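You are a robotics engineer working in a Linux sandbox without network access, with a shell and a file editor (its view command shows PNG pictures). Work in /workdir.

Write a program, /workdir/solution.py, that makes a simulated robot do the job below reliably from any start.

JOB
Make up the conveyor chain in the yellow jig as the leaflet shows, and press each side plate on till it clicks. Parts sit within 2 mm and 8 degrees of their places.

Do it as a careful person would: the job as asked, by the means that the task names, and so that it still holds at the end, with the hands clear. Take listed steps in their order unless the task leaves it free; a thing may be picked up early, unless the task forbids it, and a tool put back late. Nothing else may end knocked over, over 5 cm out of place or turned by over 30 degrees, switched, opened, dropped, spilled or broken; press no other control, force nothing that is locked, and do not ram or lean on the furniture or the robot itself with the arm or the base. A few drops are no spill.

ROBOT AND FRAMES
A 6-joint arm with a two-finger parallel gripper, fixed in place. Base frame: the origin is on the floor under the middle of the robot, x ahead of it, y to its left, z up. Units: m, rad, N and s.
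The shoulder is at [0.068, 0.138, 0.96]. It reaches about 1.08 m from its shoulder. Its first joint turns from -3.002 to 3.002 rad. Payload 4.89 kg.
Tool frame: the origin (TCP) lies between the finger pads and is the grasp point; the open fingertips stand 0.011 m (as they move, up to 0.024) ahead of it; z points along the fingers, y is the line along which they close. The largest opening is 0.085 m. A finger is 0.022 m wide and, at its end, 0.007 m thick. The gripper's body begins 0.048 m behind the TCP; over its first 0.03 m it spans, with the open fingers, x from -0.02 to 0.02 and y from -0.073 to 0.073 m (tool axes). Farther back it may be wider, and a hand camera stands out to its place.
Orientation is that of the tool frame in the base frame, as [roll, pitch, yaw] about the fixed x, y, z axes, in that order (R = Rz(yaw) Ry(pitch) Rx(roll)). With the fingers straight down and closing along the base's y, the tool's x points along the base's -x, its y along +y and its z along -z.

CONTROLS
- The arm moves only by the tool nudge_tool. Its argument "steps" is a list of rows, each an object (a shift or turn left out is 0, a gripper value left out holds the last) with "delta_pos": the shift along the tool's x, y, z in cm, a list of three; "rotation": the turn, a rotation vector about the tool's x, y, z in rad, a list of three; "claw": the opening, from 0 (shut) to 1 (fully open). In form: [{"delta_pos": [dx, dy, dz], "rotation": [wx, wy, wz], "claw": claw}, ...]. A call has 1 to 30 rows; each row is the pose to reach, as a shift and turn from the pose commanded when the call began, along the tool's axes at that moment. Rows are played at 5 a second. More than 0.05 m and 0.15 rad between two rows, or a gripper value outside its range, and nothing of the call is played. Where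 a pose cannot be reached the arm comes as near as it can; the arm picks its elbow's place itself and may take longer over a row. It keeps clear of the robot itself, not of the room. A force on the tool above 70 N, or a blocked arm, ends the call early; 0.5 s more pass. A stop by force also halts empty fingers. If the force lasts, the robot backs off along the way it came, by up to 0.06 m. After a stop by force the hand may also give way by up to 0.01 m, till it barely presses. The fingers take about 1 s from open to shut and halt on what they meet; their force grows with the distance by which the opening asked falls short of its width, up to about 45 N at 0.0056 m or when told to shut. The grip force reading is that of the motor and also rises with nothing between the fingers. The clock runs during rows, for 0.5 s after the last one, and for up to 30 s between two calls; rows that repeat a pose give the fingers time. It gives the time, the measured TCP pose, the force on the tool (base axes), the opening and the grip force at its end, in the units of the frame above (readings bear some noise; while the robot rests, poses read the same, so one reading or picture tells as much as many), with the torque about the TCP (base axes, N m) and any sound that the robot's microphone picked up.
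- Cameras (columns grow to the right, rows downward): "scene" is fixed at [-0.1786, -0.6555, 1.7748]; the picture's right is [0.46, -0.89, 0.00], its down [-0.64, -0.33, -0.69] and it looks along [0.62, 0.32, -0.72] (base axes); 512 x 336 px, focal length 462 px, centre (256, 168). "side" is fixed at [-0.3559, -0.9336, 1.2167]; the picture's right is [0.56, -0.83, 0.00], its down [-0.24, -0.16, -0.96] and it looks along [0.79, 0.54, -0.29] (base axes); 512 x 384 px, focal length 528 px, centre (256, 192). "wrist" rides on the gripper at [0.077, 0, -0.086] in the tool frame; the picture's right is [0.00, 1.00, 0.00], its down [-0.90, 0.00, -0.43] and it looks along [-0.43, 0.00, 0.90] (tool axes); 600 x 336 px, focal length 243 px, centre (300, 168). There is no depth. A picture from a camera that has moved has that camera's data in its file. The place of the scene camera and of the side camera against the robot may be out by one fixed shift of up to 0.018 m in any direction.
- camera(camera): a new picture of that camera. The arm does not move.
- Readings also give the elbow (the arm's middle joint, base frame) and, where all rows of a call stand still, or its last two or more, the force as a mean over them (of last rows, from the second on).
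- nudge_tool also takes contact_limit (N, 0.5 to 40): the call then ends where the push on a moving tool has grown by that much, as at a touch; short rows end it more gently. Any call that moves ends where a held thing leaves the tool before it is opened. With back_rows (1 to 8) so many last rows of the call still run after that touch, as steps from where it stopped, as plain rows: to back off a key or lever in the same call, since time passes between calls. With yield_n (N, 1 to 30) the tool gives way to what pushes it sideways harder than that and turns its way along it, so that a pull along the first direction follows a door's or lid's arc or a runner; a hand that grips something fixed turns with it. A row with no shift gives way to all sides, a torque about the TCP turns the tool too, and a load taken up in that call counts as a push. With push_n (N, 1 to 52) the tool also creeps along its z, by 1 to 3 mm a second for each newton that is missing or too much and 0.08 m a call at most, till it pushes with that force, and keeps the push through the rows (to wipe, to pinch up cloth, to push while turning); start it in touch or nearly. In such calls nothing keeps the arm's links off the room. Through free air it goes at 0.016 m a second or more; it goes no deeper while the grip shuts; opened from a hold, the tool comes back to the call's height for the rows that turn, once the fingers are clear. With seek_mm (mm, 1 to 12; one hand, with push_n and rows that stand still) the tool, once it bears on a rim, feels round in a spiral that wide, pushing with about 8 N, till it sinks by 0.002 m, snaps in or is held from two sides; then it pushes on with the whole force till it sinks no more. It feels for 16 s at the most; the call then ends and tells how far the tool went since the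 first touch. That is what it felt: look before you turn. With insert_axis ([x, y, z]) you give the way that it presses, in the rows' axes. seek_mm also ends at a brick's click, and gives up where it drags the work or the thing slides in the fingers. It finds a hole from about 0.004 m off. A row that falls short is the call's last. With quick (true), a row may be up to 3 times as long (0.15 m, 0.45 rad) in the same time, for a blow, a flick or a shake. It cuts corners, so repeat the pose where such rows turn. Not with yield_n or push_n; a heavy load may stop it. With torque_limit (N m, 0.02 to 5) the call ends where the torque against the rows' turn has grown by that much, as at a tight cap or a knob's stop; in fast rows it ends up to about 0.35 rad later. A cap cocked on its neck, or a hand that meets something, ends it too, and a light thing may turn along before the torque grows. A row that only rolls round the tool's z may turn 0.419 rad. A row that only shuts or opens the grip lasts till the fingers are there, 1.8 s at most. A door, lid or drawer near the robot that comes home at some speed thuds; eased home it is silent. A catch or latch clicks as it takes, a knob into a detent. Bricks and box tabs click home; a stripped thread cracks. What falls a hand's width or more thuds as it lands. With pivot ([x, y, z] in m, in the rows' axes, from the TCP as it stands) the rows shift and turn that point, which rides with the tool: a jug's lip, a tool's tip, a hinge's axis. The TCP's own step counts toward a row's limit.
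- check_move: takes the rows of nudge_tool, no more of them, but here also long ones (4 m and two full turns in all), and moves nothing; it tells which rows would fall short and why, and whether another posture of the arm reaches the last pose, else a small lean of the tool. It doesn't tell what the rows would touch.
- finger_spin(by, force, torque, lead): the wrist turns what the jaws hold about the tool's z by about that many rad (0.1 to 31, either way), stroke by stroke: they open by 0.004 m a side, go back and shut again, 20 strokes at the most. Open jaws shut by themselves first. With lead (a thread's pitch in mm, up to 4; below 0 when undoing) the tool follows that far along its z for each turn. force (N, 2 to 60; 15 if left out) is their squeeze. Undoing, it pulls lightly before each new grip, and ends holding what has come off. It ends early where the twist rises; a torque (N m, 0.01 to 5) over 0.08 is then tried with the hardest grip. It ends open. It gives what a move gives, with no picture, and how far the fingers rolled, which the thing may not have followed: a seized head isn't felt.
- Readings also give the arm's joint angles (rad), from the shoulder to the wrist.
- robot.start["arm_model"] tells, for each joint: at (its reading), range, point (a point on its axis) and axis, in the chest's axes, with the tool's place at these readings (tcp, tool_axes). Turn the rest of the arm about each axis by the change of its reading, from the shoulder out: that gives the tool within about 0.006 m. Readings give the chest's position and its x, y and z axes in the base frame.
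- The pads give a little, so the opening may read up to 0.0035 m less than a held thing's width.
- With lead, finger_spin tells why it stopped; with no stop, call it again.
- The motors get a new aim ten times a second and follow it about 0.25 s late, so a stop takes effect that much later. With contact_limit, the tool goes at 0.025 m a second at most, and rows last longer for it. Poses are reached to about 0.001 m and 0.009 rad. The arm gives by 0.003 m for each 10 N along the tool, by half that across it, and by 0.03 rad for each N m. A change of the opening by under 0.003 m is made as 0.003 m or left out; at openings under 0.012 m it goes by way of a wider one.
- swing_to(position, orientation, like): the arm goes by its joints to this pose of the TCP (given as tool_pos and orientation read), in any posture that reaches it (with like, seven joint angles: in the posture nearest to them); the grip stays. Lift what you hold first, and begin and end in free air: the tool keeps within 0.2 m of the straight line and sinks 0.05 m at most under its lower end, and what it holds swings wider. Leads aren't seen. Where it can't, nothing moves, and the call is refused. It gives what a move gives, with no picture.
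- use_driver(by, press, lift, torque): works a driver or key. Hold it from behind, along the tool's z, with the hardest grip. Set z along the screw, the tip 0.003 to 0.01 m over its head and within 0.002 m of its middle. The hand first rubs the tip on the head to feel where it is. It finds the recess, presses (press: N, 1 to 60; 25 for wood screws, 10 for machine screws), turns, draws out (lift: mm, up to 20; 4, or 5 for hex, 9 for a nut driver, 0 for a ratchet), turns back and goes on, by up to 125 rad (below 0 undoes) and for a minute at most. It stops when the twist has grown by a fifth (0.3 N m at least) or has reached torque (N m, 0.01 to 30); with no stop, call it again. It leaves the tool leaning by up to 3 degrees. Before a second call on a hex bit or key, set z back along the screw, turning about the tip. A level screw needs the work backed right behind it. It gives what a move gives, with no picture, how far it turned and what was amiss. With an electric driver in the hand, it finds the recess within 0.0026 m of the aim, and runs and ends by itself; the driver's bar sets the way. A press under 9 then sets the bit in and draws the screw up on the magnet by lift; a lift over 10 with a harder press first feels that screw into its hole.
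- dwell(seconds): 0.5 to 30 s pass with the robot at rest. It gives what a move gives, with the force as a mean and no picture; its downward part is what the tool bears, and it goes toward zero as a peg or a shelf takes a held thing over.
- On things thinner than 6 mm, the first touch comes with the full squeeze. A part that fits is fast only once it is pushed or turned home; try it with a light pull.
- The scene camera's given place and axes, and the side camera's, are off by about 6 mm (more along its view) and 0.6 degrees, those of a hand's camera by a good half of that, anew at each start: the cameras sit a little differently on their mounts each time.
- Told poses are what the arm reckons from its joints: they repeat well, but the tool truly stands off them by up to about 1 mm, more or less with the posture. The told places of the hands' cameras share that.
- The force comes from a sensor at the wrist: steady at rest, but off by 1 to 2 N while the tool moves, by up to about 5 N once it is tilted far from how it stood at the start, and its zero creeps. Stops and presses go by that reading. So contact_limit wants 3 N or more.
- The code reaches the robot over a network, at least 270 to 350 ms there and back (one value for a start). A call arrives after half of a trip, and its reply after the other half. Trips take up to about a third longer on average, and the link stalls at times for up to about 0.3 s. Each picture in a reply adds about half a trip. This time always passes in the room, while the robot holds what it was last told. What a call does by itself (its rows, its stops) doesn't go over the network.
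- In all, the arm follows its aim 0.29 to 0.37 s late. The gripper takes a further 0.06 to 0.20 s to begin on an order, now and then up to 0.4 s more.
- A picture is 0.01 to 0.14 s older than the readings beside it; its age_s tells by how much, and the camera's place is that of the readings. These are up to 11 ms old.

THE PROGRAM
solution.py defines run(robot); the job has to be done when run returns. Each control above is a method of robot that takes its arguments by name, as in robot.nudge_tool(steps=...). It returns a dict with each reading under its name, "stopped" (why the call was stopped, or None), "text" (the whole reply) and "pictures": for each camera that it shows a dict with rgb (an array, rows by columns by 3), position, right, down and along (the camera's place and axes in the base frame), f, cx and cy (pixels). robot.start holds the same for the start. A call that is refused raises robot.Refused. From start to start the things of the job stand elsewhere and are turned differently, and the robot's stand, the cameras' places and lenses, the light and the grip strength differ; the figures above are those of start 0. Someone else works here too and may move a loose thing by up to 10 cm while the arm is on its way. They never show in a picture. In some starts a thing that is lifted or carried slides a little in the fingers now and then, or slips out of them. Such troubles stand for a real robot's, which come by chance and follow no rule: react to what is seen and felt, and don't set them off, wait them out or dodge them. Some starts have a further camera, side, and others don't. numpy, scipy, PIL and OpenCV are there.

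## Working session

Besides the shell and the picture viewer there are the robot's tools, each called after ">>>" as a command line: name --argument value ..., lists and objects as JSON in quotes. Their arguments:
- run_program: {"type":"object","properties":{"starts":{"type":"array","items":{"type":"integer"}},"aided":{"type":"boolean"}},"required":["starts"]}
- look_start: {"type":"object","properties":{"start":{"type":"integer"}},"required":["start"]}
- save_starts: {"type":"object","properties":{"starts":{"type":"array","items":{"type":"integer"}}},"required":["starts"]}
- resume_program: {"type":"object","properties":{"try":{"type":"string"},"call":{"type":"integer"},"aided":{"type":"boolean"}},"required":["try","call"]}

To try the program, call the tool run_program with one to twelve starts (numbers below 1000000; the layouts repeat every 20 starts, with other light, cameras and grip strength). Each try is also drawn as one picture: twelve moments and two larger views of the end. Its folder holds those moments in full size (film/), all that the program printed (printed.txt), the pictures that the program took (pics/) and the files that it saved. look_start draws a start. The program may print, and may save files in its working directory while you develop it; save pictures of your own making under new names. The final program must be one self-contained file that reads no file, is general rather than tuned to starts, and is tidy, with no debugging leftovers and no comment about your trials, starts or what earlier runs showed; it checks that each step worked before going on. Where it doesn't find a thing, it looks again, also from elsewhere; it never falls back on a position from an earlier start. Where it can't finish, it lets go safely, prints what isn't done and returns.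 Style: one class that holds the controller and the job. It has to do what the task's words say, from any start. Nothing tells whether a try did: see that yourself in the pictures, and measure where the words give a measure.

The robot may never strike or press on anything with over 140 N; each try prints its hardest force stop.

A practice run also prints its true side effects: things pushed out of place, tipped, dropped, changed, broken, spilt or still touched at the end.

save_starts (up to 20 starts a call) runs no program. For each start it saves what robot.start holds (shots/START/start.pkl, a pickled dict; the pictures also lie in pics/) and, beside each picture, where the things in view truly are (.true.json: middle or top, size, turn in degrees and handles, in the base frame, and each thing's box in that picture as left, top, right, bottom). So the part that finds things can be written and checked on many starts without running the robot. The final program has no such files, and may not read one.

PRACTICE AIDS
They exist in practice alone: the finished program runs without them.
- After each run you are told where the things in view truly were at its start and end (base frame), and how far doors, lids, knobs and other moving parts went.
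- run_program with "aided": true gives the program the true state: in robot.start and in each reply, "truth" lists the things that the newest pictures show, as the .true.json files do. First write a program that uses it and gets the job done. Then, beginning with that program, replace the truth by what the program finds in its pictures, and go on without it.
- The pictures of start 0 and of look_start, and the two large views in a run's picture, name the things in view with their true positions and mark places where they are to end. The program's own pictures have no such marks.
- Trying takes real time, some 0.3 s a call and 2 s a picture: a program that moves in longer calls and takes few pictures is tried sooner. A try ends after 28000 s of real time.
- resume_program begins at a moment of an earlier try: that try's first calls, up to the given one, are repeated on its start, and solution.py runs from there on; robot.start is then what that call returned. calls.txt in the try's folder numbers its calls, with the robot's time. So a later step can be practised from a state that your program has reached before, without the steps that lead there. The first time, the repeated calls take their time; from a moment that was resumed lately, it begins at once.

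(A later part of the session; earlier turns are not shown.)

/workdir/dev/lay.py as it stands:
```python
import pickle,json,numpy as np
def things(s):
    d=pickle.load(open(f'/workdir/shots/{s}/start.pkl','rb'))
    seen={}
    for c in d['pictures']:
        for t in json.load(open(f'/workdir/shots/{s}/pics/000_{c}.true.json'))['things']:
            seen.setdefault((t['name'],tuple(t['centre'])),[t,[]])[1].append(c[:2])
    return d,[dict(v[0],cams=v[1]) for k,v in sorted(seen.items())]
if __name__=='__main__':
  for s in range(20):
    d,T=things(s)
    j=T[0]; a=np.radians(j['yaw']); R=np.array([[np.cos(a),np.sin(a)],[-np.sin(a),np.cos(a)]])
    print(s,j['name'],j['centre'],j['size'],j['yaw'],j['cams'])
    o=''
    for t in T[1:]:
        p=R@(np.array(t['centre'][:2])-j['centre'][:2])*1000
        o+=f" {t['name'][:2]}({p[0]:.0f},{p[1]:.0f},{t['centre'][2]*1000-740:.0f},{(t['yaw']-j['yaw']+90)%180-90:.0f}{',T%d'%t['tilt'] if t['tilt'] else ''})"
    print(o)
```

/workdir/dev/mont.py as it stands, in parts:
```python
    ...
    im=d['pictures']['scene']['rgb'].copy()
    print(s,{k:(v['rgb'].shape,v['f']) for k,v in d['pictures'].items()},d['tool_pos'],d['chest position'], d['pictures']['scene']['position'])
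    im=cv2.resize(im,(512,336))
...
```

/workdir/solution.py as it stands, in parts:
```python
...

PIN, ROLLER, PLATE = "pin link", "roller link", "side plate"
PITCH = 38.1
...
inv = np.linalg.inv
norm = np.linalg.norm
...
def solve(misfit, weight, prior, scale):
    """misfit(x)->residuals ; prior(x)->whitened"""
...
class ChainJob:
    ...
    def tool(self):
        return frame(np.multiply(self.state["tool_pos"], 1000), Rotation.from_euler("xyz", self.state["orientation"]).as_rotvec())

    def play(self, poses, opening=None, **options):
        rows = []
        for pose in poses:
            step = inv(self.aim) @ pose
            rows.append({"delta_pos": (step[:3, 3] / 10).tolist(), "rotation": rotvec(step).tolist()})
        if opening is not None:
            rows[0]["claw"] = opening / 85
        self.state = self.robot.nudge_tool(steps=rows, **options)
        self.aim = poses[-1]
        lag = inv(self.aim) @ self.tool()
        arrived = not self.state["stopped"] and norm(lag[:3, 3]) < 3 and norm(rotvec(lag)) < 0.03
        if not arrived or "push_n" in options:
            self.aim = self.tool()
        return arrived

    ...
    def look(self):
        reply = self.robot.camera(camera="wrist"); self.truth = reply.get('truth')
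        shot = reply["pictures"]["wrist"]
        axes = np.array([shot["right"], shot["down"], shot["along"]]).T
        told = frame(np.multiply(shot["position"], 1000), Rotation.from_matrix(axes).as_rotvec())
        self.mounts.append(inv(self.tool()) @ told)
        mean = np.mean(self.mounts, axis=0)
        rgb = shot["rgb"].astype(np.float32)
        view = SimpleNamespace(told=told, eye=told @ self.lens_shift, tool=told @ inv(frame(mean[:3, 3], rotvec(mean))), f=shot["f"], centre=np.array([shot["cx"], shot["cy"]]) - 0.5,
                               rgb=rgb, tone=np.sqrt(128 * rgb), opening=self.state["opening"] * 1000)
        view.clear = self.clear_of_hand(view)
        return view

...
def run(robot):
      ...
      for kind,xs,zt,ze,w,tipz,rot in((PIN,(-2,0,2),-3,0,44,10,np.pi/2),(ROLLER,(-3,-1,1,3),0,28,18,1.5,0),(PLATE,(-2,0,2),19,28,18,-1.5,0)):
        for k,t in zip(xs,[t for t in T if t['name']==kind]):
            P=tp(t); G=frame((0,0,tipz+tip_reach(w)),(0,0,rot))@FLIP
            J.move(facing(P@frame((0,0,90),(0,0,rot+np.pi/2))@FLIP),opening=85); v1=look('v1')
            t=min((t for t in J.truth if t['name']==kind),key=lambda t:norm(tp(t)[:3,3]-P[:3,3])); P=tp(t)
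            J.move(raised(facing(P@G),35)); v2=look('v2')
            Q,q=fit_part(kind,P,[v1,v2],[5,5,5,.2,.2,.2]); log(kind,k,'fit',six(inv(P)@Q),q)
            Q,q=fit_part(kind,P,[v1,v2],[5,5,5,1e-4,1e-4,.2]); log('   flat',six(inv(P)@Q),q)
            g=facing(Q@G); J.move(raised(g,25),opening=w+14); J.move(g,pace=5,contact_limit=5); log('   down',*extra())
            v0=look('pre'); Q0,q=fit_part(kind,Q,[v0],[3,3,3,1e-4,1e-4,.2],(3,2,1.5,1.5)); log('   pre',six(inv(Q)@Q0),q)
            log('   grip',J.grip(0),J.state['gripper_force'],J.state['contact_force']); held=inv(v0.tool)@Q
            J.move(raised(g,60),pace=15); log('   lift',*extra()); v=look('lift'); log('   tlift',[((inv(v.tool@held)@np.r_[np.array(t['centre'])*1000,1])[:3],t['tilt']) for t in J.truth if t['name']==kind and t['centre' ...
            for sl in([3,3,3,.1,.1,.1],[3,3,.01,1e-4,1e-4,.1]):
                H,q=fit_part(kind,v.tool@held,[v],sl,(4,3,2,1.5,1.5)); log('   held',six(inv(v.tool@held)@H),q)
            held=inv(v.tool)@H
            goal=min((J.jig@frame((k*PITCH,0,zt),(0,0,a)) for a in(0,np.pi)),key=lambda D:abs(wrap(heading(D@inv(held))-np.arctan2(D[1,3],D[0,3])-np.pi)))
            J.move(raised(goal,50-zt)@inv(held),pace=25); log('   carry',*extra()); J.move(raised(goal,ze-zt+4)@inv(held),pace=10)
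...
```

```bash
cd /workdir && cat > dev/main.py <<'E'
"""Makes up the conveyor chain in its jig: pin links, then roller links, then side plates.

Lengths are in mm and poses are 4 x 4 matrices in the base frame. A part's frame lies in the middle
of its underside, x along it. The jig's frame lies in the middle of its top, y away from the robot.
"""
from itertools import product
from types import SimpleNamespace

import cv2
import numpy as np
from numpy.linalg import inv, norm
from scipy.ndimage import gaussian_filter1d
from scipy.spatial.transform import Rotation

PIN, ROLLER, PLATE = "pin link", "roller link", "side plate"
PITCH = 38.1
HALF = PITCH / 2
HOLE_RADIUS = 3.2

# Parts as upright round-ended prisms: middle x, half the straight length, radius, bottom, top.
SOLIDS = {
    PIN: [(0, HALF, 9, 0, 3), (-HALF, 0, 2.85, 3, 30), (HALF, 0, 2.85, 3, 30)],
    ROLLER: [(0, HALF, 9, 16.7, 19), (0, HALF, 9, 0, 2.3), (-HALF, 0, 10.8, 3, 16), (HALF, 0, 10.8, 3, 16)],
    PLATE: [(0, HALF, 9, 0, 3)],
}
FACE_HEIGHT = {PIN: 3, ROLLER: 19, PLATE: 3}

# Grips, the one for fitting first: turn of the jaws, width, height of the pinch, fingers' depth past it.
GRIPS = {
    PIN: [(np.pi / 2, 44, 18, 8), (0, 18, 1.5, 3)],
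    ROLLER: [(0, 18, 9.5, 8), (np.pi / 2, 60, 9.5, 8)],
    PLATE: [(0, 18, 1.5, 3), (np.pi / 2, 56, 1.5, 3)],
}

# The leaflet's order, with places in pitches along the jig, and the heights at which parts enter and sit.
STEPS = [(PIN, -2), (PIN, 0), (PIN, 2), (ROLLER, -3), (ROLLER, -1), (ROLLER, 1), (ROLLER, 3),
         (PLATE, -2), (PLATE, 0), (PLATE, 2)]
ENTRY = {PIN: 0, ROLLER: 28, PLATE: 28}
HOME = {PIN: -3, ROLLER: 0, PLATE: 19}
PRESS_TRAVEL = 2.3

JIG_TOP = (316.3, 66.3)
JIG_HEIGHT = 18
POCKET = (57.1, 19.0)
CARRY_HEIGHT = 45
LOOK_HEIGHT = 85
SURVEY_HEIGHT = 215

OPEN = 85
FINGER_HALF_WIDTH = 11
HAND_LENGTH, WRIST_LENGTH, WRIST_OFFSET = 242, 100, 134
MAX_STRETCH, MAX_ROLL = 800, 2.95

UP = np.array([0.0, 0.0, 1.0])
DOWNWARD = np.diag([1.0, -1.0, -1.0, 1.0])
FIXED = 1e-5


# ---------------------------------------------------------------- geometry

def frame(xyz=(0, 0, 0), turn=(0, 0, 0)):
    pose = np.eye(4)
    pose[:3, :3] = Rotation.from_rotvec(turn).as_matrix()
    pose[:3, 3] = xyz
    return pose


def rotvec(pose):
    return Rotation.from_matrix(pose[:3, :3]).as_rotvec()


def apply(pose, points):
    return np.asarray(points) @ pose[:3, :3].T + pose[:3, 3]


def raised(pose, by):
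    return frame(by * UP) @ pose


def heading(pose):
    return np.arctan2(pose[1, 0], pose[0, 0])


def tilt(pose):
    return np.arccos(np.clip(pose[2, 2], -1, 1))


def wrap(angle):
    return (angle + np.pi) % (2 * np.pi) - np.pi


def lattice(*axes):
    return np.array(list(product(*axes)), float)


def tip_reach(opening):
    """How far the fingertips stand ahead of the TCP at this opening."""
    return np.sqrt(57.5 ** 2 - (opening / 2 - 5.5) ** 2) - 33.3


def rim(middle, half, radius, z):
    """Points and tangents round a level cut through a prism."""
    count = 36 if radius > 5 else 16
    angle = (np.arange(count) + 0.5) * 2 * np.pi / count
    out = np.c_[np.cos(angle), np.sin(angle), np.zeros(count)]
    x = np.sign(out[:, 0]) * half
    if half:
        out = np.r_[out, np.repeat([[0, 1, 0], [0, -1, 0]], 18, axis=0)]
        x = np.r_[x, np.tile(np.linspace(-half, half, 18), 2)]
    return out * radius + np.outer(x + middle, (1, 0, 0)) + z * UP, np.cross(UP, out)


def shell(kind, pose, margin=0.0):
    """For each prism of a part, points whose convex hull encloses it."""
    return [apply(pose, np.vstack([rim(middle, half, radius + margin, z)[0] for z in (low, high)]))
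            for middle, half, radius, low, high in SOLIDS[kind]]


def part_outline(kind, eye):
    """Points and tangents on the edges of a part that show from eye, all in the part's frame."""
    lines = [] if kind == PIN else [rim(x, 0, HOLE_RADIUS, FACE_HEIGHT[kind]) for x in (-HALF, HALF)]
    for middle, half, radius, low, high in SOLIDS[kind]:
        lines.append(rim(middle, half, radius, high))
        if not half:
            bearing = np.arctan2(eye[1], eye[0] - middle)
            spread = np.arccos(min(1, radius / np.hypot(eye[0] - middle, eye[1])))
            axis = lattice([middle], [0], np.arange(low + 1, high, 2))
            for angle in (bearing - spread, bearing + spread):
                lines.append((axis + radius * np.array([np.cos(angle), np.sin(angle), 0]), [UP] * len(axis)))
    points, tangents = (np.vstack(column) for column in zip(*lines))
    rays = (eye - points) / norm(eye - points, axis=1, keepdims=True)
    x, y, z = (points[:, None] + rays[:, None] * np.arange(0.7, 50, 1.2)[:, None]).T
    seen = np.ones(len(points), bool)
    for middle, half, radius, low, high in SOLIDS[kind]:
        within = np.maximum(abs(x - middle) - half, 0) ** 2 + y ** 2 < (radius - 0.03) ** 2
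        seen &= ~(within & (z > low) & (z < high)).any(0)
    return points[seen], tangents[seen]


def jig_outline(eye):
    """Points and tangents on the pockets' edges, and on those of the top that stand against the bench."""
    points, tangents = [], []
    for x, size in [(-2 * PITCH, POCKET), (0, POCKET), (2 * PITCH, POCKET), (0, JIG_TOP)]:
        for out in np.array([[1, 0, 0], [0, 1, 0], [-1, 0, 0], [0, -1, 0]]):
            along = np.cross(UP, out)
            middle = (x, 0, 0) + out * abs(out[:2] @ size) / 2
            reach = abs(along[:2] @ size) / 2 - 4
            if size is POCKET or (middle - eye) @ out > 0.6 * eye[2]:
                for step in np.linspace(-reach, reach, 4 + int(reach / 4)):
                    points.append(middle + step * along)
                    tangents.append(along if size is POCKET else -along)
    return np.array(points), np.array(tangents)


# ---------------------------------------------------------------- pictures

def make_view(picture):
    axes = np.array([picture["right"], picture["down"], picture["along"]]).T
    eye = frame(np.multiply(picture["position"], 1000), rotvec(axes))
    rgb = np.float32(picture["rgb"])
    logs = np.log(cv2.GaussianBlur(rgb, (0, 0), 1.0) + 8)
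    red, blue = logs[..., 0] - logs[..., 1], logs[..., 2] - logs[..., 1]
    return SimpleNamespace(
        told=eye, eye=eye, f=picture["f"], centre=np.array([picture["cx"], picture["cy"]]) - 0.5,
        rgb=rgb, tone=np.sqrt(128 * rgb), red=red, blue=blue,
        tint=-0.38 * red - 0.92 * blue)  # higher on green, wood and yellow than on steel


def project(view, points):
    local = apply(inv(view.eye), points)
    return local[..., :2] / np.maximum(local[..., 2:], 1.0) * view.f + view.centre


def slopes(view, pixels):
    """The rays through these pixels, scaled to sink by 1."""
    rays = np.c_[(pixels - view.centre) / view.f, np.ones(len(pixels))] @ view.eye[:3, :3].T
    return rays / np.maximum(-rays[:, 2:], 0.01)


def cast(view, points, z):
    """Where the rays through these points meet the level z."""
    rays = points - view.eye[:3, 3]
    return view.eye[:2, 3] + rays[..., :2] * (z - view.eye[2, 3]) / rays[..., 2:]


def sample(image, pixels):
    if pixels.ndim == 2:
        return sample(image, pixels[None])[0]
    return cv2.remap(image, np.float32(pixels), None, cv2.INTER_LINEAR, borderMode=cv2.BORDER_REPLICATE)


def paint(mask, view, bodies, value):
    for points in bodies:
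        cv2.fillConvexPoly(mask, cv2.convexHull(np.int32(project(view, points).round())), value)


def clear_of_hand(view, opening):
    """Mask of the wrist picture without its border and the fingers."""
    clear = np.zeros(view.rgb.shape[:2], np.float32)
    clear[4:-16, 4:-4] = 1
    links = [((-12, 12), (-0.3, 9), (-40, 1)), ((-12, 12), (3, 20), (-45, -13)), ((-20, 20), (-4, 45), (-62, -36))]
    for link, side in product(links, (-1, 1)):
        corners = (lattice(*link) + (0, opening / 2, tip_reach(opening))) * (1, side, 1)
        paint(clear, view, [apply(view.tool, corners)], 0)
    return clear


def bare_ground(view, grey):
    """Mask of the bench, the boards and the jig where nothing lies on them."""
    coloured = (view.tint > grey + 0.04) & (view.rgb[..., 1] > 50) & (view.clear > 0)
    labels = cv2.connectedComponents(np.uint8(coloured), connectivity=4)[1]
    return np.float32(labels == 1 + np.bincount(labels.ravel(), minlength=2)[1:].argmax())


def obstructed(points, views):
    """The share of these points through which no view shows bare ground."""
    return 1 - np.max([sample(view.ground, project(view, points)) for view in views], axis=0).mean()


def spot_jig(views):
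    """Rough pose of the most jig-like yellow patch within reach; its length gives its distance."""
    best, least = None, 0.4
    for view, level in product(views, (-0.35, -0.45, -0.55, -0.7, -0.85)):
        yellow = (view.blue < level) & (abs(view.red - 0.2) < 0.27) & (view.rgb[..., 0] > 90)
        for contour in cv2.findContours(np.uint8(yellow), cv2.RETR_EXTERNAL, cv2.CHAIN_APPROX_NONE)[0]:
            if cv2.contourArea(contour) < 200:
                continue
            shape = np.float32(1000 * slopes(view, contour[:, 0])[:, :2])
            middle, (length, width), angle = cv2.minAreaRect(shape)
            if length < width:
                length, width, angle = width, length, angle + 90
            place = view.eye[:3, 3] + np.r_[middle, -1000] * (JIG_TOP[0] + 4) / length
            misfit = abs(4.4 * width / length - 1) + 1 - cv2.contourArea(shape) / max(length * width, 1)
            if misfit < least and norm(place[:2]) < 1100 and place[2] > 300:
                best, least = frame(place, np.radians(angle) * UP), misfit
    if best is not None and best[:2, 1] @ best[:2, 3] < 0:
        best = best @ frame(turn=np.pi * UP)
    return best


def spot_parts(view, z):
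    """Place and darkness of each part-sized island in the bare ground."""
    light = np.median(view.rgb[..., 1][view.clear > 0])
    count, labels, stats, _ = cv2.connectedComponentsWithStats(np.uint8(1 - view.ground))
    for label in np.flatnonzero(stats[1:count, cv2.CC_STAT_AREA] > 60) + 1:
        island = labels == label
        contour = cv2.findContours(np.uint8(island), cv2.RETR_EXTERNAL, cv2.CHAIN_APPROX_NONE)[0][0]
        shape = view.eye[:3, 3] + slopes(view, contour[:, 0]) * (view.eye[2, 3] - z)
        if 250 < cv2.contourArea(np.float32(shape[:, :2])) < 6000 and view.clear[island].all():
            yield shape.mean(0), np.median(view.rgb[..., 1][island]) < 0.8 * light


def find_edges(view, image, pose, outline, span):
    """Pairs the points of an outline with the likeliest edges within span pixels across it."""
    points, tangents = outline
    at = project(view, apply(pose, points))
    along = project(view, apply(pose, points + 0.1 * tangents)) - at
    normals = np.c_[-along[:, 1], along[:, 0]] / (norm(along, axis=1, keepdims=True) + 1e-12)
    steps = np.arange(-span - 2, span + 2.01, 0.25)
    profiles = sample(image, at[:, None] + normals[:, None] * steps[:, None])
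    slope = 4 * gaussian_filter1d(profiles, 2.5, axis=1, order=1)[:, 8:-8]
    if slope.ndim == 3:
        slope = norm(slope, axis=2)
    steps, before, here, after = steps[9:-9], slope[:, :-2], slope[:, 1:-1], slope[:, 2:]
    peaks = np.where((here > before) & (here >= after) & (here > 3), here, 0)
    pick = np.arange(len(at)), (peaks * np.exp(-1.4 * (steps / span) ** 2)).argmax(1)
    between = np.clip((before - after)[pick] / ((before - 2 * here + after)[pick] - 1e-9), -2, 2) / 8
    clear = sample(view.clear, at) > 0.99
    return SimpleNamespace(view=view, points=points[clear], normals=normals[clear], strength=peaks[pick][clear],
                           pixels=(at + normals * (steps[pick[1]] + between)[:, None])[clear])


def edge_errors(edge_sets, pose):
    return np.concatenate([((project(e.view, apply(pose, e.points)) - e.pixels) * e.normals).sum(1)
                           for e in edge_sets])


def robust_step(errors, weight, scale, slack, strayed=0.0):
    """One Gauss-Newton step on errors(x) that discounts outliers, with strayed + x held to about slack."""
    step = np.zeros(len(slack))
    stiffness = 1 / np.square(slack)
    base = errors(step)
    jacobian = np.array([errors(probe) - base for probe in 1e-4 * np.eye(len(step))]).T / 1e-4
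    for _ in range(5):
        weighted = jacobian.T * (weight / (1 + ((base + jacobian @ step) / scale) ** 2))
        step = -np.linalg.solve(weighted @ jacobian + np.diag(stiffness), weighted @ base + stiffness * strayed)
    return step, base + jacobian @ step


def fit_part(kind, guess, views, slack, spans=(5, 4, 3, 2, 1.5, 1.5)):
    """Fits a part's edges to the views. quality is the share of them found, evidence grows with their number."""
    pose = guess
    for span in spans:
        edges = [find_edges(view, view.tone, pose, part_outline(kind, (inv(pose) @ view.eye)[:3, 3]), span)
                 for view in views]
        weight = np.minimum(np.concatenate([e.strength for e in edges]) / 10, 1)
        strayed = inv(guess) @ pose
        step, left = robust_step(lambda x: edge_errors(edges, pose @ frame(x[:3], x[3:])), weight,
                                 max(0.4, span / 4), slack, np.r_[strayed[:3, 3], rotvec(strayed)])
        pose = pose @ frame(step[:3], step[3:])
    match = weight * np.exp(-left ** 2)
    return SimpleNamespace(kind=kind, pose=pose, quality=match.sum() / max(len(match), 1),
                           evidence=(match - 0.5).sum() / len(views))


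def face_points(kind):
    return lattice(range(-12, 13, 6), (-6, 0, 6), [FACE_HEIGHT[kind]])


def search(views, spot, rests, taken):
    """For each (kind, roll, pitch), the pose near spot whose outline suits the views best.

    The views are laid flat at the spot's level, where edge directions are correlated with the outline's.
    """
    cell, size = 1.5, 30
    axis = np.arange(-2 * size, 2 * size + 1) * cell
    plane = spot + np.stack(np.meshgrid(axis, axis, 0), -1)[:, :, 0]
    near = axis[abs(axis) < 35]
    places = spot + lattice(near, near, range(-27, 34, 3)).reshape(len(near), -1, 3)
    barred = sum(1000.0 * (norm(places - place, axis=2) < 5) for place in taken)
    fields = []
    for view in views:
        pixels = project(view, plane)
        tone = cv2.GaussianBlur(sample(view.tone, pixels), (0, 0), 0.6)
        edge = ((np.gradient(tone, axis=1) + 1j * np.gradient(tone, axis=0)) ** 2).sum(2)
        edge /= abs(edge) + 150
        field = np.dstack([edge.real, edge.imag, -sample(view.ground, pixels)]) * sample(view.clear, pixels)[..., None]
        fields.append((view, np.float32(field), np.float32((cast(view, places, spot[2]) - spot[:2]) / cell + size)))

    def cells(flat):
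        return tuple(np.clip(np.int32(((flat - spot[:2]) / cell).round()) + size, 0, 2 * size).T[::-1])

    def best_place(kind, pose):
        score = -barred
        for view, field, shifts in fields:
            points, tangents = part_outline(kind, (inv(pose) @ view.eye)[:3, 3])
            flat = cast(view, apply(pose, points), spot[2])
            along = (cast(view, apply(pose, points + tangents), spot[2]) - flat) @ (1, 1j)
            edge, face = np.zeros((2, 2 * size + 1, 2 * size + 1), np.complex64)
            edge[cells(flat)] = -along ** 2 / (abs(along) + 1e-6)
            face[cells(cast(view, apply(pose, face_points(kind)), spot[2]))] = 1
            match = cv2.matchTemplate(field, np.dstack([edge.real, edge.imag, face.real]), cv2.TM_CCORR)
            score = score + sample(match, shifts) - 0.2 * abs(edge).sum()
        return score.max(), frame(places.reshape(-1, 3)[score.argmax()] - spot) @ pose

    for kind, roll, pitch in rests:
        rest = frame(turn=(roll, pitch, 0)) @ frame(-max(solid[4] for solid in SOLIDS[kind]) / 2 * UP)
        tries = [best_place(kind, frame(spot, yaw * UP) @ rest) for yaw in np.arange(24) * np.pi / 24]
        yield kind, max(tries, key=lambda found: found[0])[1]


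def brightness(part, views):
    """How light a part's face is against its surroundings, in the view with the least glare."""
    return min(np.median(sample(view.rgb[..., 1], project(view, apply(part.pose, face_points(part.kind)))))
               / np.median(view.rgb[..., 1][view.clear > 0]) for view in views)


def identify(views, spot, taken):
    """The part that lies near spot, upright, aslant or on its side, or None."""
    rests = [(PLATE, 0, 0), (PLATE, 0.45, 0), (PLATE, -0.45, 0), (PLATE, 0, 0.3), (PLATE, 0, -0.3),
             (ROLLER, 1.57, 0), (ROLLER, -1.57, 0), (PIN, 1.78, 0), (PIN, -1.78, 0)]
    fits = []
    for found, pose in search(views, spot, rests, taken):
        for kind in SOLIDS if found == PLATE else [found]:  # every part has a face like the side plate's
            guess = pose @ frame((FACE_HEIGHT[found] - FACE_HEIGHT[kind]) * UP)
            fit = fit_part(kind, guess, views, (5, 5, 5, 0.2, 0.2, 0.2))
            if found == PLATE and (kind == ROLLER) != (brightness(fit, views) < 0.8):
                fit.evidence -= 15
            fits.append(fit)
    best = max(fits, key=lambda fit: fit.evidence)
    if best.evidence < 10:
        return None
    if tilt(best.pose) < 0.1:
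        level = frame(best.pose[:3, 3], heading(best.pose) * UP)
        return fit_part(best.kind, level, views, (3, 3, 3, FIXED, FIXED, 0.1), (3, 2, 1.5, 1.5))
    return best


# ---------------------------------------------------------------- the controller and the job

class ChainJob:
    """Builds the chain. A RuntimeError is a setback that is tried again, a LookupError ends the job."""

    def __init__(self, robot):
        self.robot = robot
        self.state = robot.start
        self.shoulder = 1000 * np.add(robot.start["chest position"], robot.start["arm_model"]["point"][0])
        self.aim = self.tool()
        self.mounts = []
        self.lens_shift = np.eye(4)
        self.grey = None
        self.jig = None
        self.overview = []
        self.spots = []
        self.held = None
        self.clicked = False
        self.done = []

    # ---- the arm

    def tool(self):
        turn = Rotation.from_euler("xyz", self.state["orientation"]).as_rotvec()
        return frame(np.multiply(self.state["tool_pos"], 1000), turn)

    def opening(self):
        return 1000 * self.state["opening"]

    def posture(self, pose):
        """The arm's bearing, its stretch and the wrist's roll with the tool at this pose."""
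        wrist = apply(pose, -HAND_LENGTH * UP) - self.shoulder
        bearing = np.arctan2(wrist[1], wrist[0]) - np.arcsin(min(1, WRIST_OFFSET / norm(wrist[:2])))
        side = np.array([-np.sin(bearing), np.cos(bearing), 0])
        back = np.cross(side, pose[:3, 2])
        stretch = norm(wrist + WRIST_LENGTH * back / norm(back) - WRIST_OFFSET * side)
        return SimpleNamespace(bearing=bearing, side=side, stretch=stretch,
                               roll=np.arctan2(back @ pose[:3, 1], back @ pose[:3, 0]))

    def play(self, poses, opening=None, **options):
        """One call of nudge_tool. Tells whether the last pose was reached."""
        steps = [inv(self.aim) @ pose for pose in poses]
        rows = [{"delta_pos": (step[:3, 3] / 10).tolist(), "rotation": rotvec(step).tolist()} for step in steps]
        if opening is not None:
            rows[0]["claw"] = float(min(opening / OPEN, 1))
        self.state = self.robot.nudge_tool(steps=rows, **options)
        self.clicked |= any(sound in str(self.state.get("heard")) for sound in ("snap", "click"))
        lag = inv(poses[-1]) @ self.tool()
        arrived = not self.state["stopped"] and norm(lag[:3, 3]) < 3 and norm(rotvec(lag)) < 0.03
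        self.aim = poses[-1] if arrived and "push_n" not in options else self.tool()
        if self.held and (self.opening() < self.held.width - 5 or "left the tool" in str(self.state["stopped"])):
            kind = self.held.kind
            self.note_release()
            raise RuntimeError(f"the {kind} slipped out of the fingers")
        return arrived

    def move(self, goal, pace=35, opening=None, **options):
        """Goes straight to goal, turning the way round that the wrist allows."""
        start = self.aim
        before, after = self.posture(start), self.posture(goal)
        swing = wrap(after.bearing - before.bearing) + after.roll - before.roll
        swing += wrap(heading(goal) - heading(start) - swing)
        lean = rotvec(inv(frame(turn=swing * UP) @ start) @ goal)
        shift = (goal - start)[:3, 3]
        count = int(max(norm(shift) / pace, (abs(swing) + norm(lean)) / 0.14)) + 1
        path = []
        for share in np.arange(1, count + 1) / count:
            path.append(frame(turn=share * swing * UP) @ start @ frame(turn=share * lean))
            path[-1][:3, 3] = start[:3, 3] + share * shift
        arrived = all(self.play(path[i:i + 30], opening, **options) for i in range(0, count, 30))
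        if not arrived and "contact_limit" not in options:
            raise RuntimeError("the arm stopped short")
        return arrived

    def grip(self, opening):
        self.play([self.aim], opening)

    def rise(self, height):
        """Goes straight up, if need be, till the tool is this high over the jig."""
        gap = self.jig[2, 3] + height - self.aim[2, 3]
        if gap > 3:
            self.move(raised(self.aim, gap), pace=15)

    def lift(self):
        """Raises the held part till it clears whatever lies on the bench."""
        lowest = np.vstack(shell(self.held.kind, self.aim @ self.held.pose))[:, 2].min()
        self.rise(CARRY_HEIGHT + self.aim[2, 3] - lowest)

    # ---- looking

    def look(self):
        view = make_view(self.robot.camera(camera="wrist")["pictures"]["wrist"])
        self.mounts.append(inv(self.tool()) @ view.told)
        mount = np.mean(self.mounts, axis=0)
        view.tool = view.told @ inv(frame(mount[:3, 3], rotvec(mount)))
        view.eye = view.told @ self.lens_shift
        view.clear = clear_of_hand(view, self.opening())
        if self.grey is not None:
            view.ground = bare_ground(view, self.grey)
        return view

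    def look_at(self, place, height, turn=0.0):
        """A picture from over place, the hand leaning outward as far as the arm's reach asks."""
        pivot = frame(np.r_[place[:2], self.jig[2, 3]])
        arm = self.posture(pivot @ DOWNWARD)
        upright = frame(height * UP, (arm.bearing + np.pi + turn) * UP) @ DOWNWARD
        for lean in np.arange(0, 0.65, 0.05):
            pose = pivot @ frame(turn=-lean * arm.side) @ upright
            if self.posture(pose).stretch < MAX_STRETCH:
                break
        self.move(pose, opening=OPEN)
        return self.look()

    def find_jig(self):
        """Finds the jig roughly, swinging the hand aside for another look where no picture shows it."""
        pictures = dict(self.robot.start["pictures"])
        bearing = self.posture(self.aim).bearing
        for swing in (0.0, 0.7, -0.7, None):
            self.jig = spot_jig([make_view(picture) for picture in pictures.values()])
            if self.jig is not None:
                return
            if swing is not None:
                lookout = frame((360, WRIST_OFFSET, 150), np.pi * UP) @ DOWNWARD
                self.move(frame(self.shoulder, (bearing + swing) * UP) @ lookout)
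                pictures = {name: self.robot.camera(camera=name)["pictures"][name] for name in pictures}
        raise LookupError("the jig is nowhere to be seen")

    def over_jig(self, x, y, z, turn=0.0, lean=0.0):
        return self.jig @ frame((x, y, z), (turn - np.pi / 2) * UP) @ DOWNWARD @ frame(turn=(0, lean, 0))

    def measure_jig(self):
        """Fits the jig's edges to views from all round; the first time, the camera's mount as well."""
        for height in (250, 170):
            self.rise(height)
            self.move(self.over_jig(0, 0, height), opening=OPEN)
            rough = spot_jig([self.look()])
            if rough is None:
                raise LookupError("the hand's camera does not show the jig")
            if self.grey is not None:
                rough[2, 3] = self.jig[2, 3]
            self.jig = rough
        views = []
        for x, z, turn, lean in [(0, 85, 0, 0.4), (-60, 55, 1.57, 0), (60, 55, 1.57, 0), (76, 55, 0, 0),
                                 (0, 65, 0, -0.3), (-76, 55, 0, 0), (-60, 55, -1.57, 0), (60, 55, -1.57, 0)]:
            self.move(self.over_jig(x, 0, z, turn, lean))
            views.append(self.look())
            for kind, place in self.done:
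                paint(views[-1].clear, views[-1], shell(kind, self.seat(kind, place), 4), 0)
        free = 1 if self.grey is None else FIXED
        slack = np.r_[free * np.repeat([5, 0.01], 3), 20, 20, 20 * free, 0.1]

        def moved(x):
            for view in views:
                view.eye = view.told @ self.lens_shift @ frame(x[:3], x[3:6])
            return self.jig @ frame(x[6:9], x[9] * UP)

        for span in (14, 10, 6, 4, 3, 2, 2):
            edges = [find_edges(view, view.rgb[..., 0] - view.rgb[..., 2], self.jig,
                                jig_outline((inv(self.jig) @ view.eye)[:3, 3]), span) for view in views]
            found = np.concatenate([e.strength > 8 for e in edges])
            step, left = robust_step(lambda x: edge_errors(edges, moved(x)), found, max(0.3, span / 6), slack)
            self.jig = moved(step)
            self.lens_shift = self.lens_shift @ frame(step[:3], step[3:6])
        self.quality = np.mean(found & (abs(left) < 0.7))
        if self.grey is None:
            floors = apply(self.jig, lattice((-2 * PITCH, 0, 2 * PITCH), (-3, 0, 3), [HOME[PIN]]))
            pixels = [project(view, floors) for view in views]
            self.grey = np.median(np.concatenate([sample(view.tint, at)[sample(view.clear, at) > 0.99]
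                                                  for view, at in zip(views, pixels)]))

    def seat(self, kind, place):
        return self.jig @ frame((place * PITCH, 0, HOME[kind]))

    def add_spot(self, place, dark=None, kind=None):
        self.drop_spot(place)
        self.spots.append(SimpleNamespace(place=np.r_[place[:2], self.jig[2, 3] + 6], dark=dark, kind=kind))

    def drop_spot(self, place):
        self.spots = [spot for spot in self.spots if norm((spot.place - place)[:2]) > 22]

    def survey(self, shift=(0, 0)):
        """Looks over the bench round the jig and lists the spots where loose parts seem to lie."""
        self.rise(SURVEY_HEIGHT)
        self.overview, self.spots = [], []
        for x, y in [(0, -130), (300, -130), (300, 70), (0, 70), (-300, 70), (-300, -130)]:
            self.overview.append(self.look_at(apply(self.jig, (x + shift[0], y + shift[1], 0)), SURVEY_HEIGHT))
        sightings = [(norm(place - view.eye[:3, 3]), place, dark)
                     for view in self.overview for place, dark in spot_parts(view, self.jig[2, 3] + 4)]
        for _, place, dark in sorted(sightings, key=lambda sighting: -sighting[0]):
            x, y, _ = abs(apply(inv(self.jig), place))
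            if x > JIG_TOP[0] / 2 or y > 20:
                self.add_spot(place, dark)

    def inspect(self, spot):
        """Looks closely at a spot from two sides and returns the part there, or None."""
        self.drop_spot(spot.place)
        self.rise(LOOK_HEIGHT)
        first = np.copysign(0.75, self.posture(self.aim).roll)
        views = [self.look_at(spot.place, LOOK_HEIGHT, turn) for turn in (first, -first)]
        taken = [apply(self.seat(kind, place), (FACE_HEIGHT[kind] - 1.5) * UP) for kind, place in self.done]
        part = identify(views, spot.place, taken)
        if part:
            part.views = views
            self.add_spot(part.pose[:3, 3], kind=part.kind)
        return part

    def find_part(self, kind):
        def doubt(spot):
            return spot.kind is None, spot.dark != (kind == ROLLER), norm(spot.place - self.aim[:3, 3])

        for shift in [None, (0, 0), (40, 40), (-40, -50)]:
            if shift:
                self.survey(shift)
            while candidates := [spot for spot in self.spots if spot.kind in (None, kind)]:
                part = self.inspect(min(candidates, key=doubt))
                if part and part.kind == kind:
                    return part
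        raise LookupError(f"no loose {kind} is to be seen")

    # ---- handling

    def plan_grasp(self, part, failed):
        """The reachable grasp with the least in its way; the one for fitting where that will do."""
        underside = np.vstack(shell(part.kind, part.pose))[:, 2].min()
        for view in part.views:
            paint(view.ground, view, shell(part.kind, part.pose, 2), 1)
        grasps = []
        for grip, flip, lean in product(GRIPS[part.kind], (0, np.pi), np.radians(range(-30, 91, 10))):
            turn, width, height, depth = grip
            if lean and part.kind == ROLLER and not turn:  # leaning fingers would not fit between the rollers
                continue
            pinch = part.pose @ frame(height * UP, (turn + flip) * UP) @ DOWNWARD @ frame(turn=(0, lean, 0))
            slant = np.pi - tilt(pinch)
            if slant > 0.75:
                continue
            room = pinch[2, 3] - FINGER_HALF_WIDTH * abs(pinch[2, 0]) - underside + 1.5
            bite = min(depth, room / np.cos(slant))
            pose = pinch @ frame((bite - tip_reach(width)) * UP)
            arm = self.posture(pose)
            beside = np.outer((-1, 1), width / 2 + np.array([3, 8, 13])).ravel()
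            fingers = apply(pinch, lattice((-10, 0, 10), beside, bite - np.arange(0, 25, 6)))
            body = apply(pose, np.r_[lattice((-20, 20), (-65, 0, 65), [-50]), lattice([100], (-50, 0, 50), [-80])])
            if arm.stretch > MAX_STRETCH or abs(arm.roll) > MAX_ROLL or body[:, 2].min() < self.jig[2, 3] + 30:
                continue
            direct = grip == GRIPS[part.kind][0] and not lean
            repeats = sum(norm((pose - other)[:3, 3]) < 8 and norm(rotvec(inv(other) @ pose)) < 0.3 for other in failed)
            cost = ((not direct) + abs(lean) + slant + 0.2 * abs(arm.roll) ** 2 + 0.2 * (depth - bite) + repeats
                    + 12 * obstructed(fingers, part.views) + 3 * obstructed(body, self.overview))
            grasps.append(SimpleNamespace(cost=cost, pose=pose, width=width, lean=lean, bite=bite, direct=direct))
        if not grasps:
            raise RuntimeError(f"the {part.kind} lies out of reach")
        return min(grasps, key=lambda grasp: grasp.cost)

    def pick(self, part, failed):
        """Takes a part and lifts it. Grasps that come to nothing are added to failed."""
        grasp = self.plan_grasp(part, failed)
        self.move(grasp.pose @ frame(-55 * UP), opening=grasp.width + 13)
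        view = self.look()
        check = fit_part(part.kind, part.pose, [view], (1, 1, FIXED, FIXED, FIXED, 0.02), (3, 2, 1.5))
        if check.quality < 0.6 * part.quality:
            raise RuntimeError(f"the {part.kind} is no longer where it was seen")
        failed.append(grasp.pose)
        if not self.move(grasp.pose, pace=5, contact_limit=5):
            if (inv(self.aim) @ grasp.pose)[2, 3] > max(grasp.bite, 0) + 3:
                self.move(grasp.pose @ frame(-55 * UP), pace=15)
                raise RuntimeError(f"something is in the fingers' way at the {part.kind}")
            self.move(raised(self.aim, 1.5))
        self.grip(0)
        if abs(self.opening() - grasp.width) > 4:
            self.grip(grasp.width + 13)
            raise RuntimeError(f"the fingers missed the {part.kind}")
        failed.pop()
        in_hand = inv(self.tool()) @ part.pose
        in_hand[1, 3] = 0
        self.held = SimpleNamespace(kind=part.kind, pose=in_hand, width=grasp.width, lean=grasp.lean,
                                    direct=grasp.direct)
        self.drop_spot(part.pose[:3, 3])
        self.lift()

    def note_release(self):
        self.add_spot((self.aim @ self.held.pose)[:3, 3], kind=self.held.kind)
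        self.held = None

    def release(self):
        width = self.held.width
        self.note_release()
        self.grip(width + 10)
        self.move(raised(self.aim, 45), pace=10)

    def set_down(self):
        """Stands the held part on bare bench before the jig, tipping it upright if it lay on its side."""
        def clutter(place):
            crowd = sum(norm((spot.place - place)[:2]) < 80 for spot in self.spots)
            patch = place + lattice(range(-60, 61, 10), range(-60, 61, 10), [15])
            return crowd + obstructed(patch, self.overview)

        place = min(apply(self.jig, lattice((0, -50, 50, -100, 100), (-110, -150), [-JIG_HEIGHT])), key=clutter)
        bearing = self.posture(frame(place) @ DOWNWARD).bearing
        slanted = DOWNWARD @ frame(turn=(0, min(self.held.lean, 1.0), 0))
        poses = []
        for turn in (np.pi / 2, -np.pi / 2):
            pose = frame(turn=(bearing + turn) * UP) @ slanted
            points = np.vstack(shell(self.held.kind, pose @ self.held.pose))
            poses.append(frame(place - np.r_[points[:, :2].mean(0), points[:, 2].min()]) @ pose)
        pose = min(poses, key=lambda pose: norm(apply(pose, -100 * UP) - self.jig[:3, 3]))
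        self.lift()
        self.move(raised(pose, JIG_HEIGHT + CARRY_HEIGHT + 10), pace=25)
        self.move(raised(pose, -4), pace=5, contact_limit=4)
        self.release()

    def remeasure_held(self):
        """Finds how the held part sits in the fingers now."""
        view = self.look()
        fits = [fit_part(self.held.kind, view.tool @ frame((slide, 0, 0)) @ self.held.pose, [view],
                         (3, 3, FIXED, FIXED, FIXED, 0.1), (4, 3, 2, 1.5, 1.5)) for slide in (0, -3, 3, -6, 6)]
        best = max(fits, key=lambda fit: fit.quality + 0.05 * (fit is fits[0]))
        self.held.pose = inv(view.tool) @ best.pose
        return best.quality > 0.4

    def insert(self, goal):
        """Lowers the held part to goal, feeling for the way in if it catches. Tells whether it got there."""
        goal = min((goal, goal @ frame(turn=np.pi * UP)),
                   key=lambda pose: abs(self.posture(pose @ inv(self.held.pose)).roll))
        level = raised(goal, self.jig[2, 3] - goal[2, 3])
        self.lift()
        self.move(raised(level, CARRY_HEIGHT) @ inv(self.held.pose), pace=25)
        if not self.remeasure_held():
            return False

        def offset():
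            return (self.tool() @ self.held.pose - goal)[:3, 3]

        if not self.move(raised(level, ENTRY[self.held.kind] + 4) @ inv(self.held.pose), pace=5, contact_limit=8):
            return False
        for _ in range(2):
            if norm(offset()[:2]) > 0.5:
                self.move(frame(offset() * (-1, -1, 0)) @ self.aim)
        self.move(raised(self.aim, -offset()[2] - 2), pace=3, contact_limit=8)
        if offset()[2] > 1.5:
            self.play([self.aim] * 3, push_n=12, seek_mm=2)
        return offset()[2] <= 1.5

    def sits(self, kind, goal):
        """Whether a picture shows the part at goal."""
        fit = fit_part(kind, goal, [self.look()], (1, 1, FIXED, FIXED, FIXED, 0.05), (3, 2, 1.5, 1.5))
        return fit.quality > 0.55 and norm((fit.pose - goal)[:3, 3]) < 2

    def fit_in(self, kind, place, failed):
        """Fetches a part and lays it in its place."""
        for _ in range(4):
            self.pick(self.find_part(kind), failed)
            if self.held.direct:
                break
            self.set_down()
        else:
            raise RuntimeError(f"the {kind} cannot be taken squarely")
        self.clicked = False
        goal = raised(self.seat(kind, place), PRESS_TRAVEL if kind == PLATE else 0)
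        if not any(self.insert(goal) for _ in range(2)):
            self.set_down()
            self.measure_jig()
            raise RuntimeError(f"the {kind} did not go in")
        self.release()
        if not self.sits(kind, goal):
            raise RuntimeError(f"the {kind} does not sit in its place")
        self.drop_spot(goal[:3, 3])

    def press(self, place):
        """Presses a side plate with the shut fingers, harder and harder, till it clicks."""
        top = raised(self.seat(PLATE, place), FACE_HEIGHT[PLATE] + tip_reach(0))
        home = min((top @ DOWNWARD, top @ frame(turn=np.pi * UP) @ DOWNWARD),
                   key=lambda pose: abs(self.posture(pose).roll))
        self.move(raised(home, 20), opening=0)
        self.grip(0)
        self.move(raised(home, -3), pace=4, contact_limit=5)
        for force in (15, 30, 50):
            self.play([self.aim] * 5, push_n=force)
            if self.clicked:
                break
        self.move(raised(home, 45), pace=10)
        if not self.clicked:
            raise LookupError("a side plate did not click")

    # ---- the job

    def do_step(self, kind, place):
        failed = []
        for _ in range(10):
            try:
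                if self.held:
                    self.set_down()
                self.fit_in(kind, place, failed)
                break
            except (RuntimeError, self.robot.Refused) as setback:
                print(f"Trying again: {setback}.")
        else:
            raise LookupError(f"a {kind} could not be fitted")
        if kind == PLATE:
            self.press(place)
        self.done.append((kind, place))

    def withdraw(self):
        """Sets down what is held and takes the hand clear."""
        try:
            if self.held:
                self.set_down()
            if self.jig is not None:
                self.rise(SURVEY_HEIGHT)
        except (RuntimeError, self.robot.Refused) as trouble:
            print(f"Could not withdraw: {trouble}.")

    def run(self):
        try:
            self.find_jig()
            self.measure_jig()
            for kind, place in STEPS:
                self.do_step(kind, place)
            print("The chain is made up and all side plates clicked.")
        except (LookupError, RuntimeError, self.robot.Refused) as trouble:
            left = ", ".join(f"{kind} at pitch {place}" for kind, place in STEPS[len(self.done):])
            print(f"Stopped, as {trouble}. Not done: {left}.")
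        self.withdraw()


def run(robot):
    ChainJob(robot).run()
E
cat > dev/harness.py <<'E'

# ======== development harness ========
import pickle,time,traceback
LOG=open('dbg.txt','w'); np.set_printoptions(precision=2,suppress=True,linewidth=220)
def log(*a): print(*[f'{x:.2f}' if isinstance(x,(float,np.floating)) else x for x in a],file=LOG,flush=True)
def six(T): return np.r_[T[:3,3],np.degrees(rotvec(T))]
DATA=[]; _fit=fit_part; LAST=[None]
def fit_part(*a,**k):
    LAST[0]=_fit(*a,**k); return LAST[0]
MID={PIN:15.5,ROLLER:9.5,PLATE:1.5}
class Spy:
    def __init__(s,r): s.r=r; s.start=r.start; s.Refused=r.Refused; s.truth=r.start.get('truth') or []
    def nudge_tool(s,**k):
        o=s.r.nudge_tool(**k)
        ex=[l[:110] for l in o['text'].split('\n')[10:] if not l.startswith(('stops so','chest','joint','elbow','mean force'))]
        if o['stopped'] or o.get('heard') or 'push_n' in k: log('      call',o['time_s'],{a:b for a,b in k.items() if a!='steps'},str(o['stopped'])[:30],o.get('heard'),o['contact_force'],ex if 'seek_mm' in k else '')
        return o
    def camera(s,**k):
        o=s.r.camera(**k); s.truth=o.get('truth') or []; s.pic=o['pictures'][k['camera']]; return o
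class Dev(ChainJob):
    def look(s):
        v=super().look(); tag=[f.name for f in traceback.extract_stack()[:-1] if f.name not in('look_at','<listcomp>')][-1]
        DATA.append(dict(tag=tag,pic=s.robot.pic,eye=v.eye,tool=v.tool,opening=s.opening(),truth=s.robot.truth,jig=s.jig,grey=s.grey,done=list(s.done),held=s.held and dict(vars(s.held)),t=s.state['time_s'])); return v
    def err(s,kind,P):
        c=apply(P,MID[kind]*UP); T=[t for t in s.robot.truth if t['name'] in SOLIDS]
        if not T: return ''
        t=min(T,key=lambda t:norm(np.array(t['centre'])*1000-c)+5*(t['name']!=kind))
        return f"TRUE {t['name'][:3]} d={(np.array(t['centre'])*1000-c)@P[:3,:3]} yaw{(t['yaw']-np.degrees(heading(P))+90)%180-90:.1f} tilt{t['tilt']}"
    def measure_jig(s):
        log('rough',six(s.jig)); super().measure_jig(); log('jig',six(s.jig),'lens',six(s.lens_shift),s.grey,getattr(s,'quality',0),[(t['centre'],t['yaw']) for t in s.robot.truth if t['name']=='chain jig'])
    def survey(s,*a):
        super().survey(*a); log('survey',len(s.spots),[(*[int(x) for x in apply(inv(s.jig),p.place)[:2]],'d' if p.dark else '') for p in s.spots])
    def inspect(s,spot):
        t=time.time(); p=super().inspect(spot); DATA[-1]['spot']=spot.place
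        log('  inspect',len(DATA)-1,apply(inv(s.jig),spot.place)[:2].round(),*((p.kind,six(inv(s.jig)@p.pose).round(1),'q',p.quality,'ev',p.evidence,'br',brightness(p,p.views),s.err(p.kind,p.pose)) if p else ('NONE',))); return p
    def plan_grasp(s,p,f):
        g=super().plan_grasp(p,f); log('  grasp cost',g.cost,'w',g.width,'lean',np.degrees(g.lean),'bite',g.bite,'roll',s.posture(g.pose).roll,'stretch',s.posture(g.pose).stretch); return g
    def pick(s,p,f):
        try: super().pick(p,f)
        finally: log('  pick check',LAST[0].quality,six(inv(p.pose)@LAST[0].pose)[[0,1,5]],'open',s.opening())
    def remeasure_held(s):
        h=s.held.pose; r=super().remeasure_held(); log('  held',len(DATA)-1,r,six(inv(h)@s.held.pose),'open',s.opening(),s.err(s.held.kind,DATA[-1]['tool']@s.held.pose)); return r
    def insert(s,g):
        r=super().insert(g); log('  insert',r,(inv(g)@s.tool()@s.held.pose)[:3,3],s.state['contact_force']); return r
    def sits(s,k,g):
        r=super().sits(k,g); log('  sits',len(DATA)-1,r,LAST[0].quality,six(inv(g)@LAST[0].pose),s.err(k,g)); return r
    def set_down(s):
        log('  SETDOWN'); super().set_down()
    def do_step(s,k,p):
        log('STEP',k,p,s.state['time_s']); super().do_step(k,p)
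    def fit_in(s,*a):
        try: super().fit_in(*a)
        except Exception as e: log('  SETBACK',repr(e)); raise
def run(robot):
    try: Dev(Spy(robot)).run()
    except Exception: log(traceback.format_exc()); raise
    finally: pickle.dump(DATA,open('data.pkl','wb'))
E
cat dev/main.py dev/harness.py > solution.py; python -m pyflakes dev/main.py 2>&1 | head; python --version; python - <<'E'
import sys,pickle; sys.path.insert(0,'dev')
from main import *
from lay import things
np.set_printoptions(precision=2,suppress=True)
for s in range(20):
    d,T=things(s); J=ChainJob(SimpleNamespace(start=d)); J.find_jig(); p=J.posture(J.aim)
    print(s,(J.jig[:3,3]-np.array(T[0]['centre'])*1000).round(),round(np.degrees(heading(J.jig))-T[0]['yaw'],1),round(p.bearing-d['joint angles'][0],3),round(p.roll+d['joint angles'][6],3),[None if (j:=spot_jig([make_view(q)])) is None else int(norm(j[:3,3]-np.array(T[0]['centre'])*1000)) for q in d['pictures'].values()])
print((DOWNWARD@frame(turn=(0,.5,0)))[:3,:3])
E
```

```text
python3.13: No module named pyflakes
Python 3.13.15
0 [-36.  -5.   7.] 0.2 0.0 -0.0 [36, None, 202]
1 [ 19. -82.  31.] -0.6 -0.0 0.001 [59, None, 90]
2 [  8.  -3. -27.] -0.5 0.001 -0.002 [28, None, 123]
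3 [ -0.  -7. -11.] 0.6 -0.0 0.001 [13, None, 248]
4 [-27.   1.  17.] -0.3 0.001 0.0 [37, 31, 247]
5 [-3. 16. 11.] -0.3 0.001 -0.0 [19, 41, 82]
6 [-17.   2.   8.] -0.2 0.001 0.002 [18, None, 126]
7 [  9. -11.   8.] -0.2 -0.001 -0.002 [15, None, 25]
8 [-25.   3.  -1.] 0.2 0.0 0.0 [25, None, 100]
9 [2. 7. 2.] -0.8 -0.0 0.002 [7, 9, 174]
10 [ 24. -24.  11.] -0.4 0.001 -0.0 [35, None, 104]
11 [-0.  1. -9.] -1.1 0.001 -0.001 [16, 8, 52]
12 [-2.  0.  3.] 0.0 -0.0 0.001 [21, 3, None]
13 [-31.  -8.  -3.] -0.1 -0.001 0.001 [31, None, 47]
14 [-2. -4. -2.] 0.1 0.0 -0.001 [4, 10, 114]
15 [ 2.  2. -7.] -0.2 -0.001 0.0 [12, 7, 44]
16 [-15.   2.   8.] -0.4 0.001 -0.001 [10, 16, 84]
17 [-7. -3. -3.] 0.1 -0.001 -0.0 [23, 8, None]
18 [  3.   5. -12.] 0.0 0.0 0.0 [17, 13, None]
19 [-18. -24.  10.] -0.0 -0.0 -0.0 [31, 19, None]
[[ 0.88  0.    0.48]
 [ 0.   -1.    0.  ]
 [ 0.48  0.   -0.88]]
```

```bash
cd /workdir && python - <<'E'
s=open('dev/main.py').read()
s=s.replace("if misfit < least and norm(place[:2]) < 1100 and place[2] > 300:","if misfit < least and norm(middle) < 1900 and norm(place[:2]) < 1100 and place[2] > 300:")
s=s.replace("np.pi * UP) @ DOWNWARD\n                self.move(frame(self.shoulder","np.pi * UP) @ DOWNWARD @ frame(turn=(0, -0.4, 0))\n                self.move(frame(self.shoulder")
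s=s.replace("frame((360, WRIST_OFFSET, 150)","frame((420, WRIST_OFFSET, 150)")
open('dev/main.py','w').write(s)
import sys,pickle; sys.path.insert(0,'dev')
from main import *
from lay import things
for s in range(20):
    d,T=things(s)
    print(s,[None if (j:=spot_jig([make_view(q)])) is None else int(norm(j[:3,3]-np.array(T[0]['centre'])*1000)) for q in d['pictures'].values()],end='; ')
E
cat dev/main.py dev/harness.py > solution.py
```

```text
0 [36, None, None]; 1 [59, None, None]; 2 [28, None, None]; 3 [13, None, None]; 4 [37, 31, None]; 5 [19, 41, 82]; 6 [18, None, None]; 7 [15, None, 25]; 8 [25, None, None]; 9 [7, 9, None]; 10 [35, None, None]; 11 [16, 8, None]; 12 [21, 3, None]; 13 [31, None, None]; 14 [4, 10, None]; 15 [12, 7, None]; 16 [10, 16, None]; 17 [23, 8, None]; 18 [17, 13, None]; 19 [31, 19, None]; 
```

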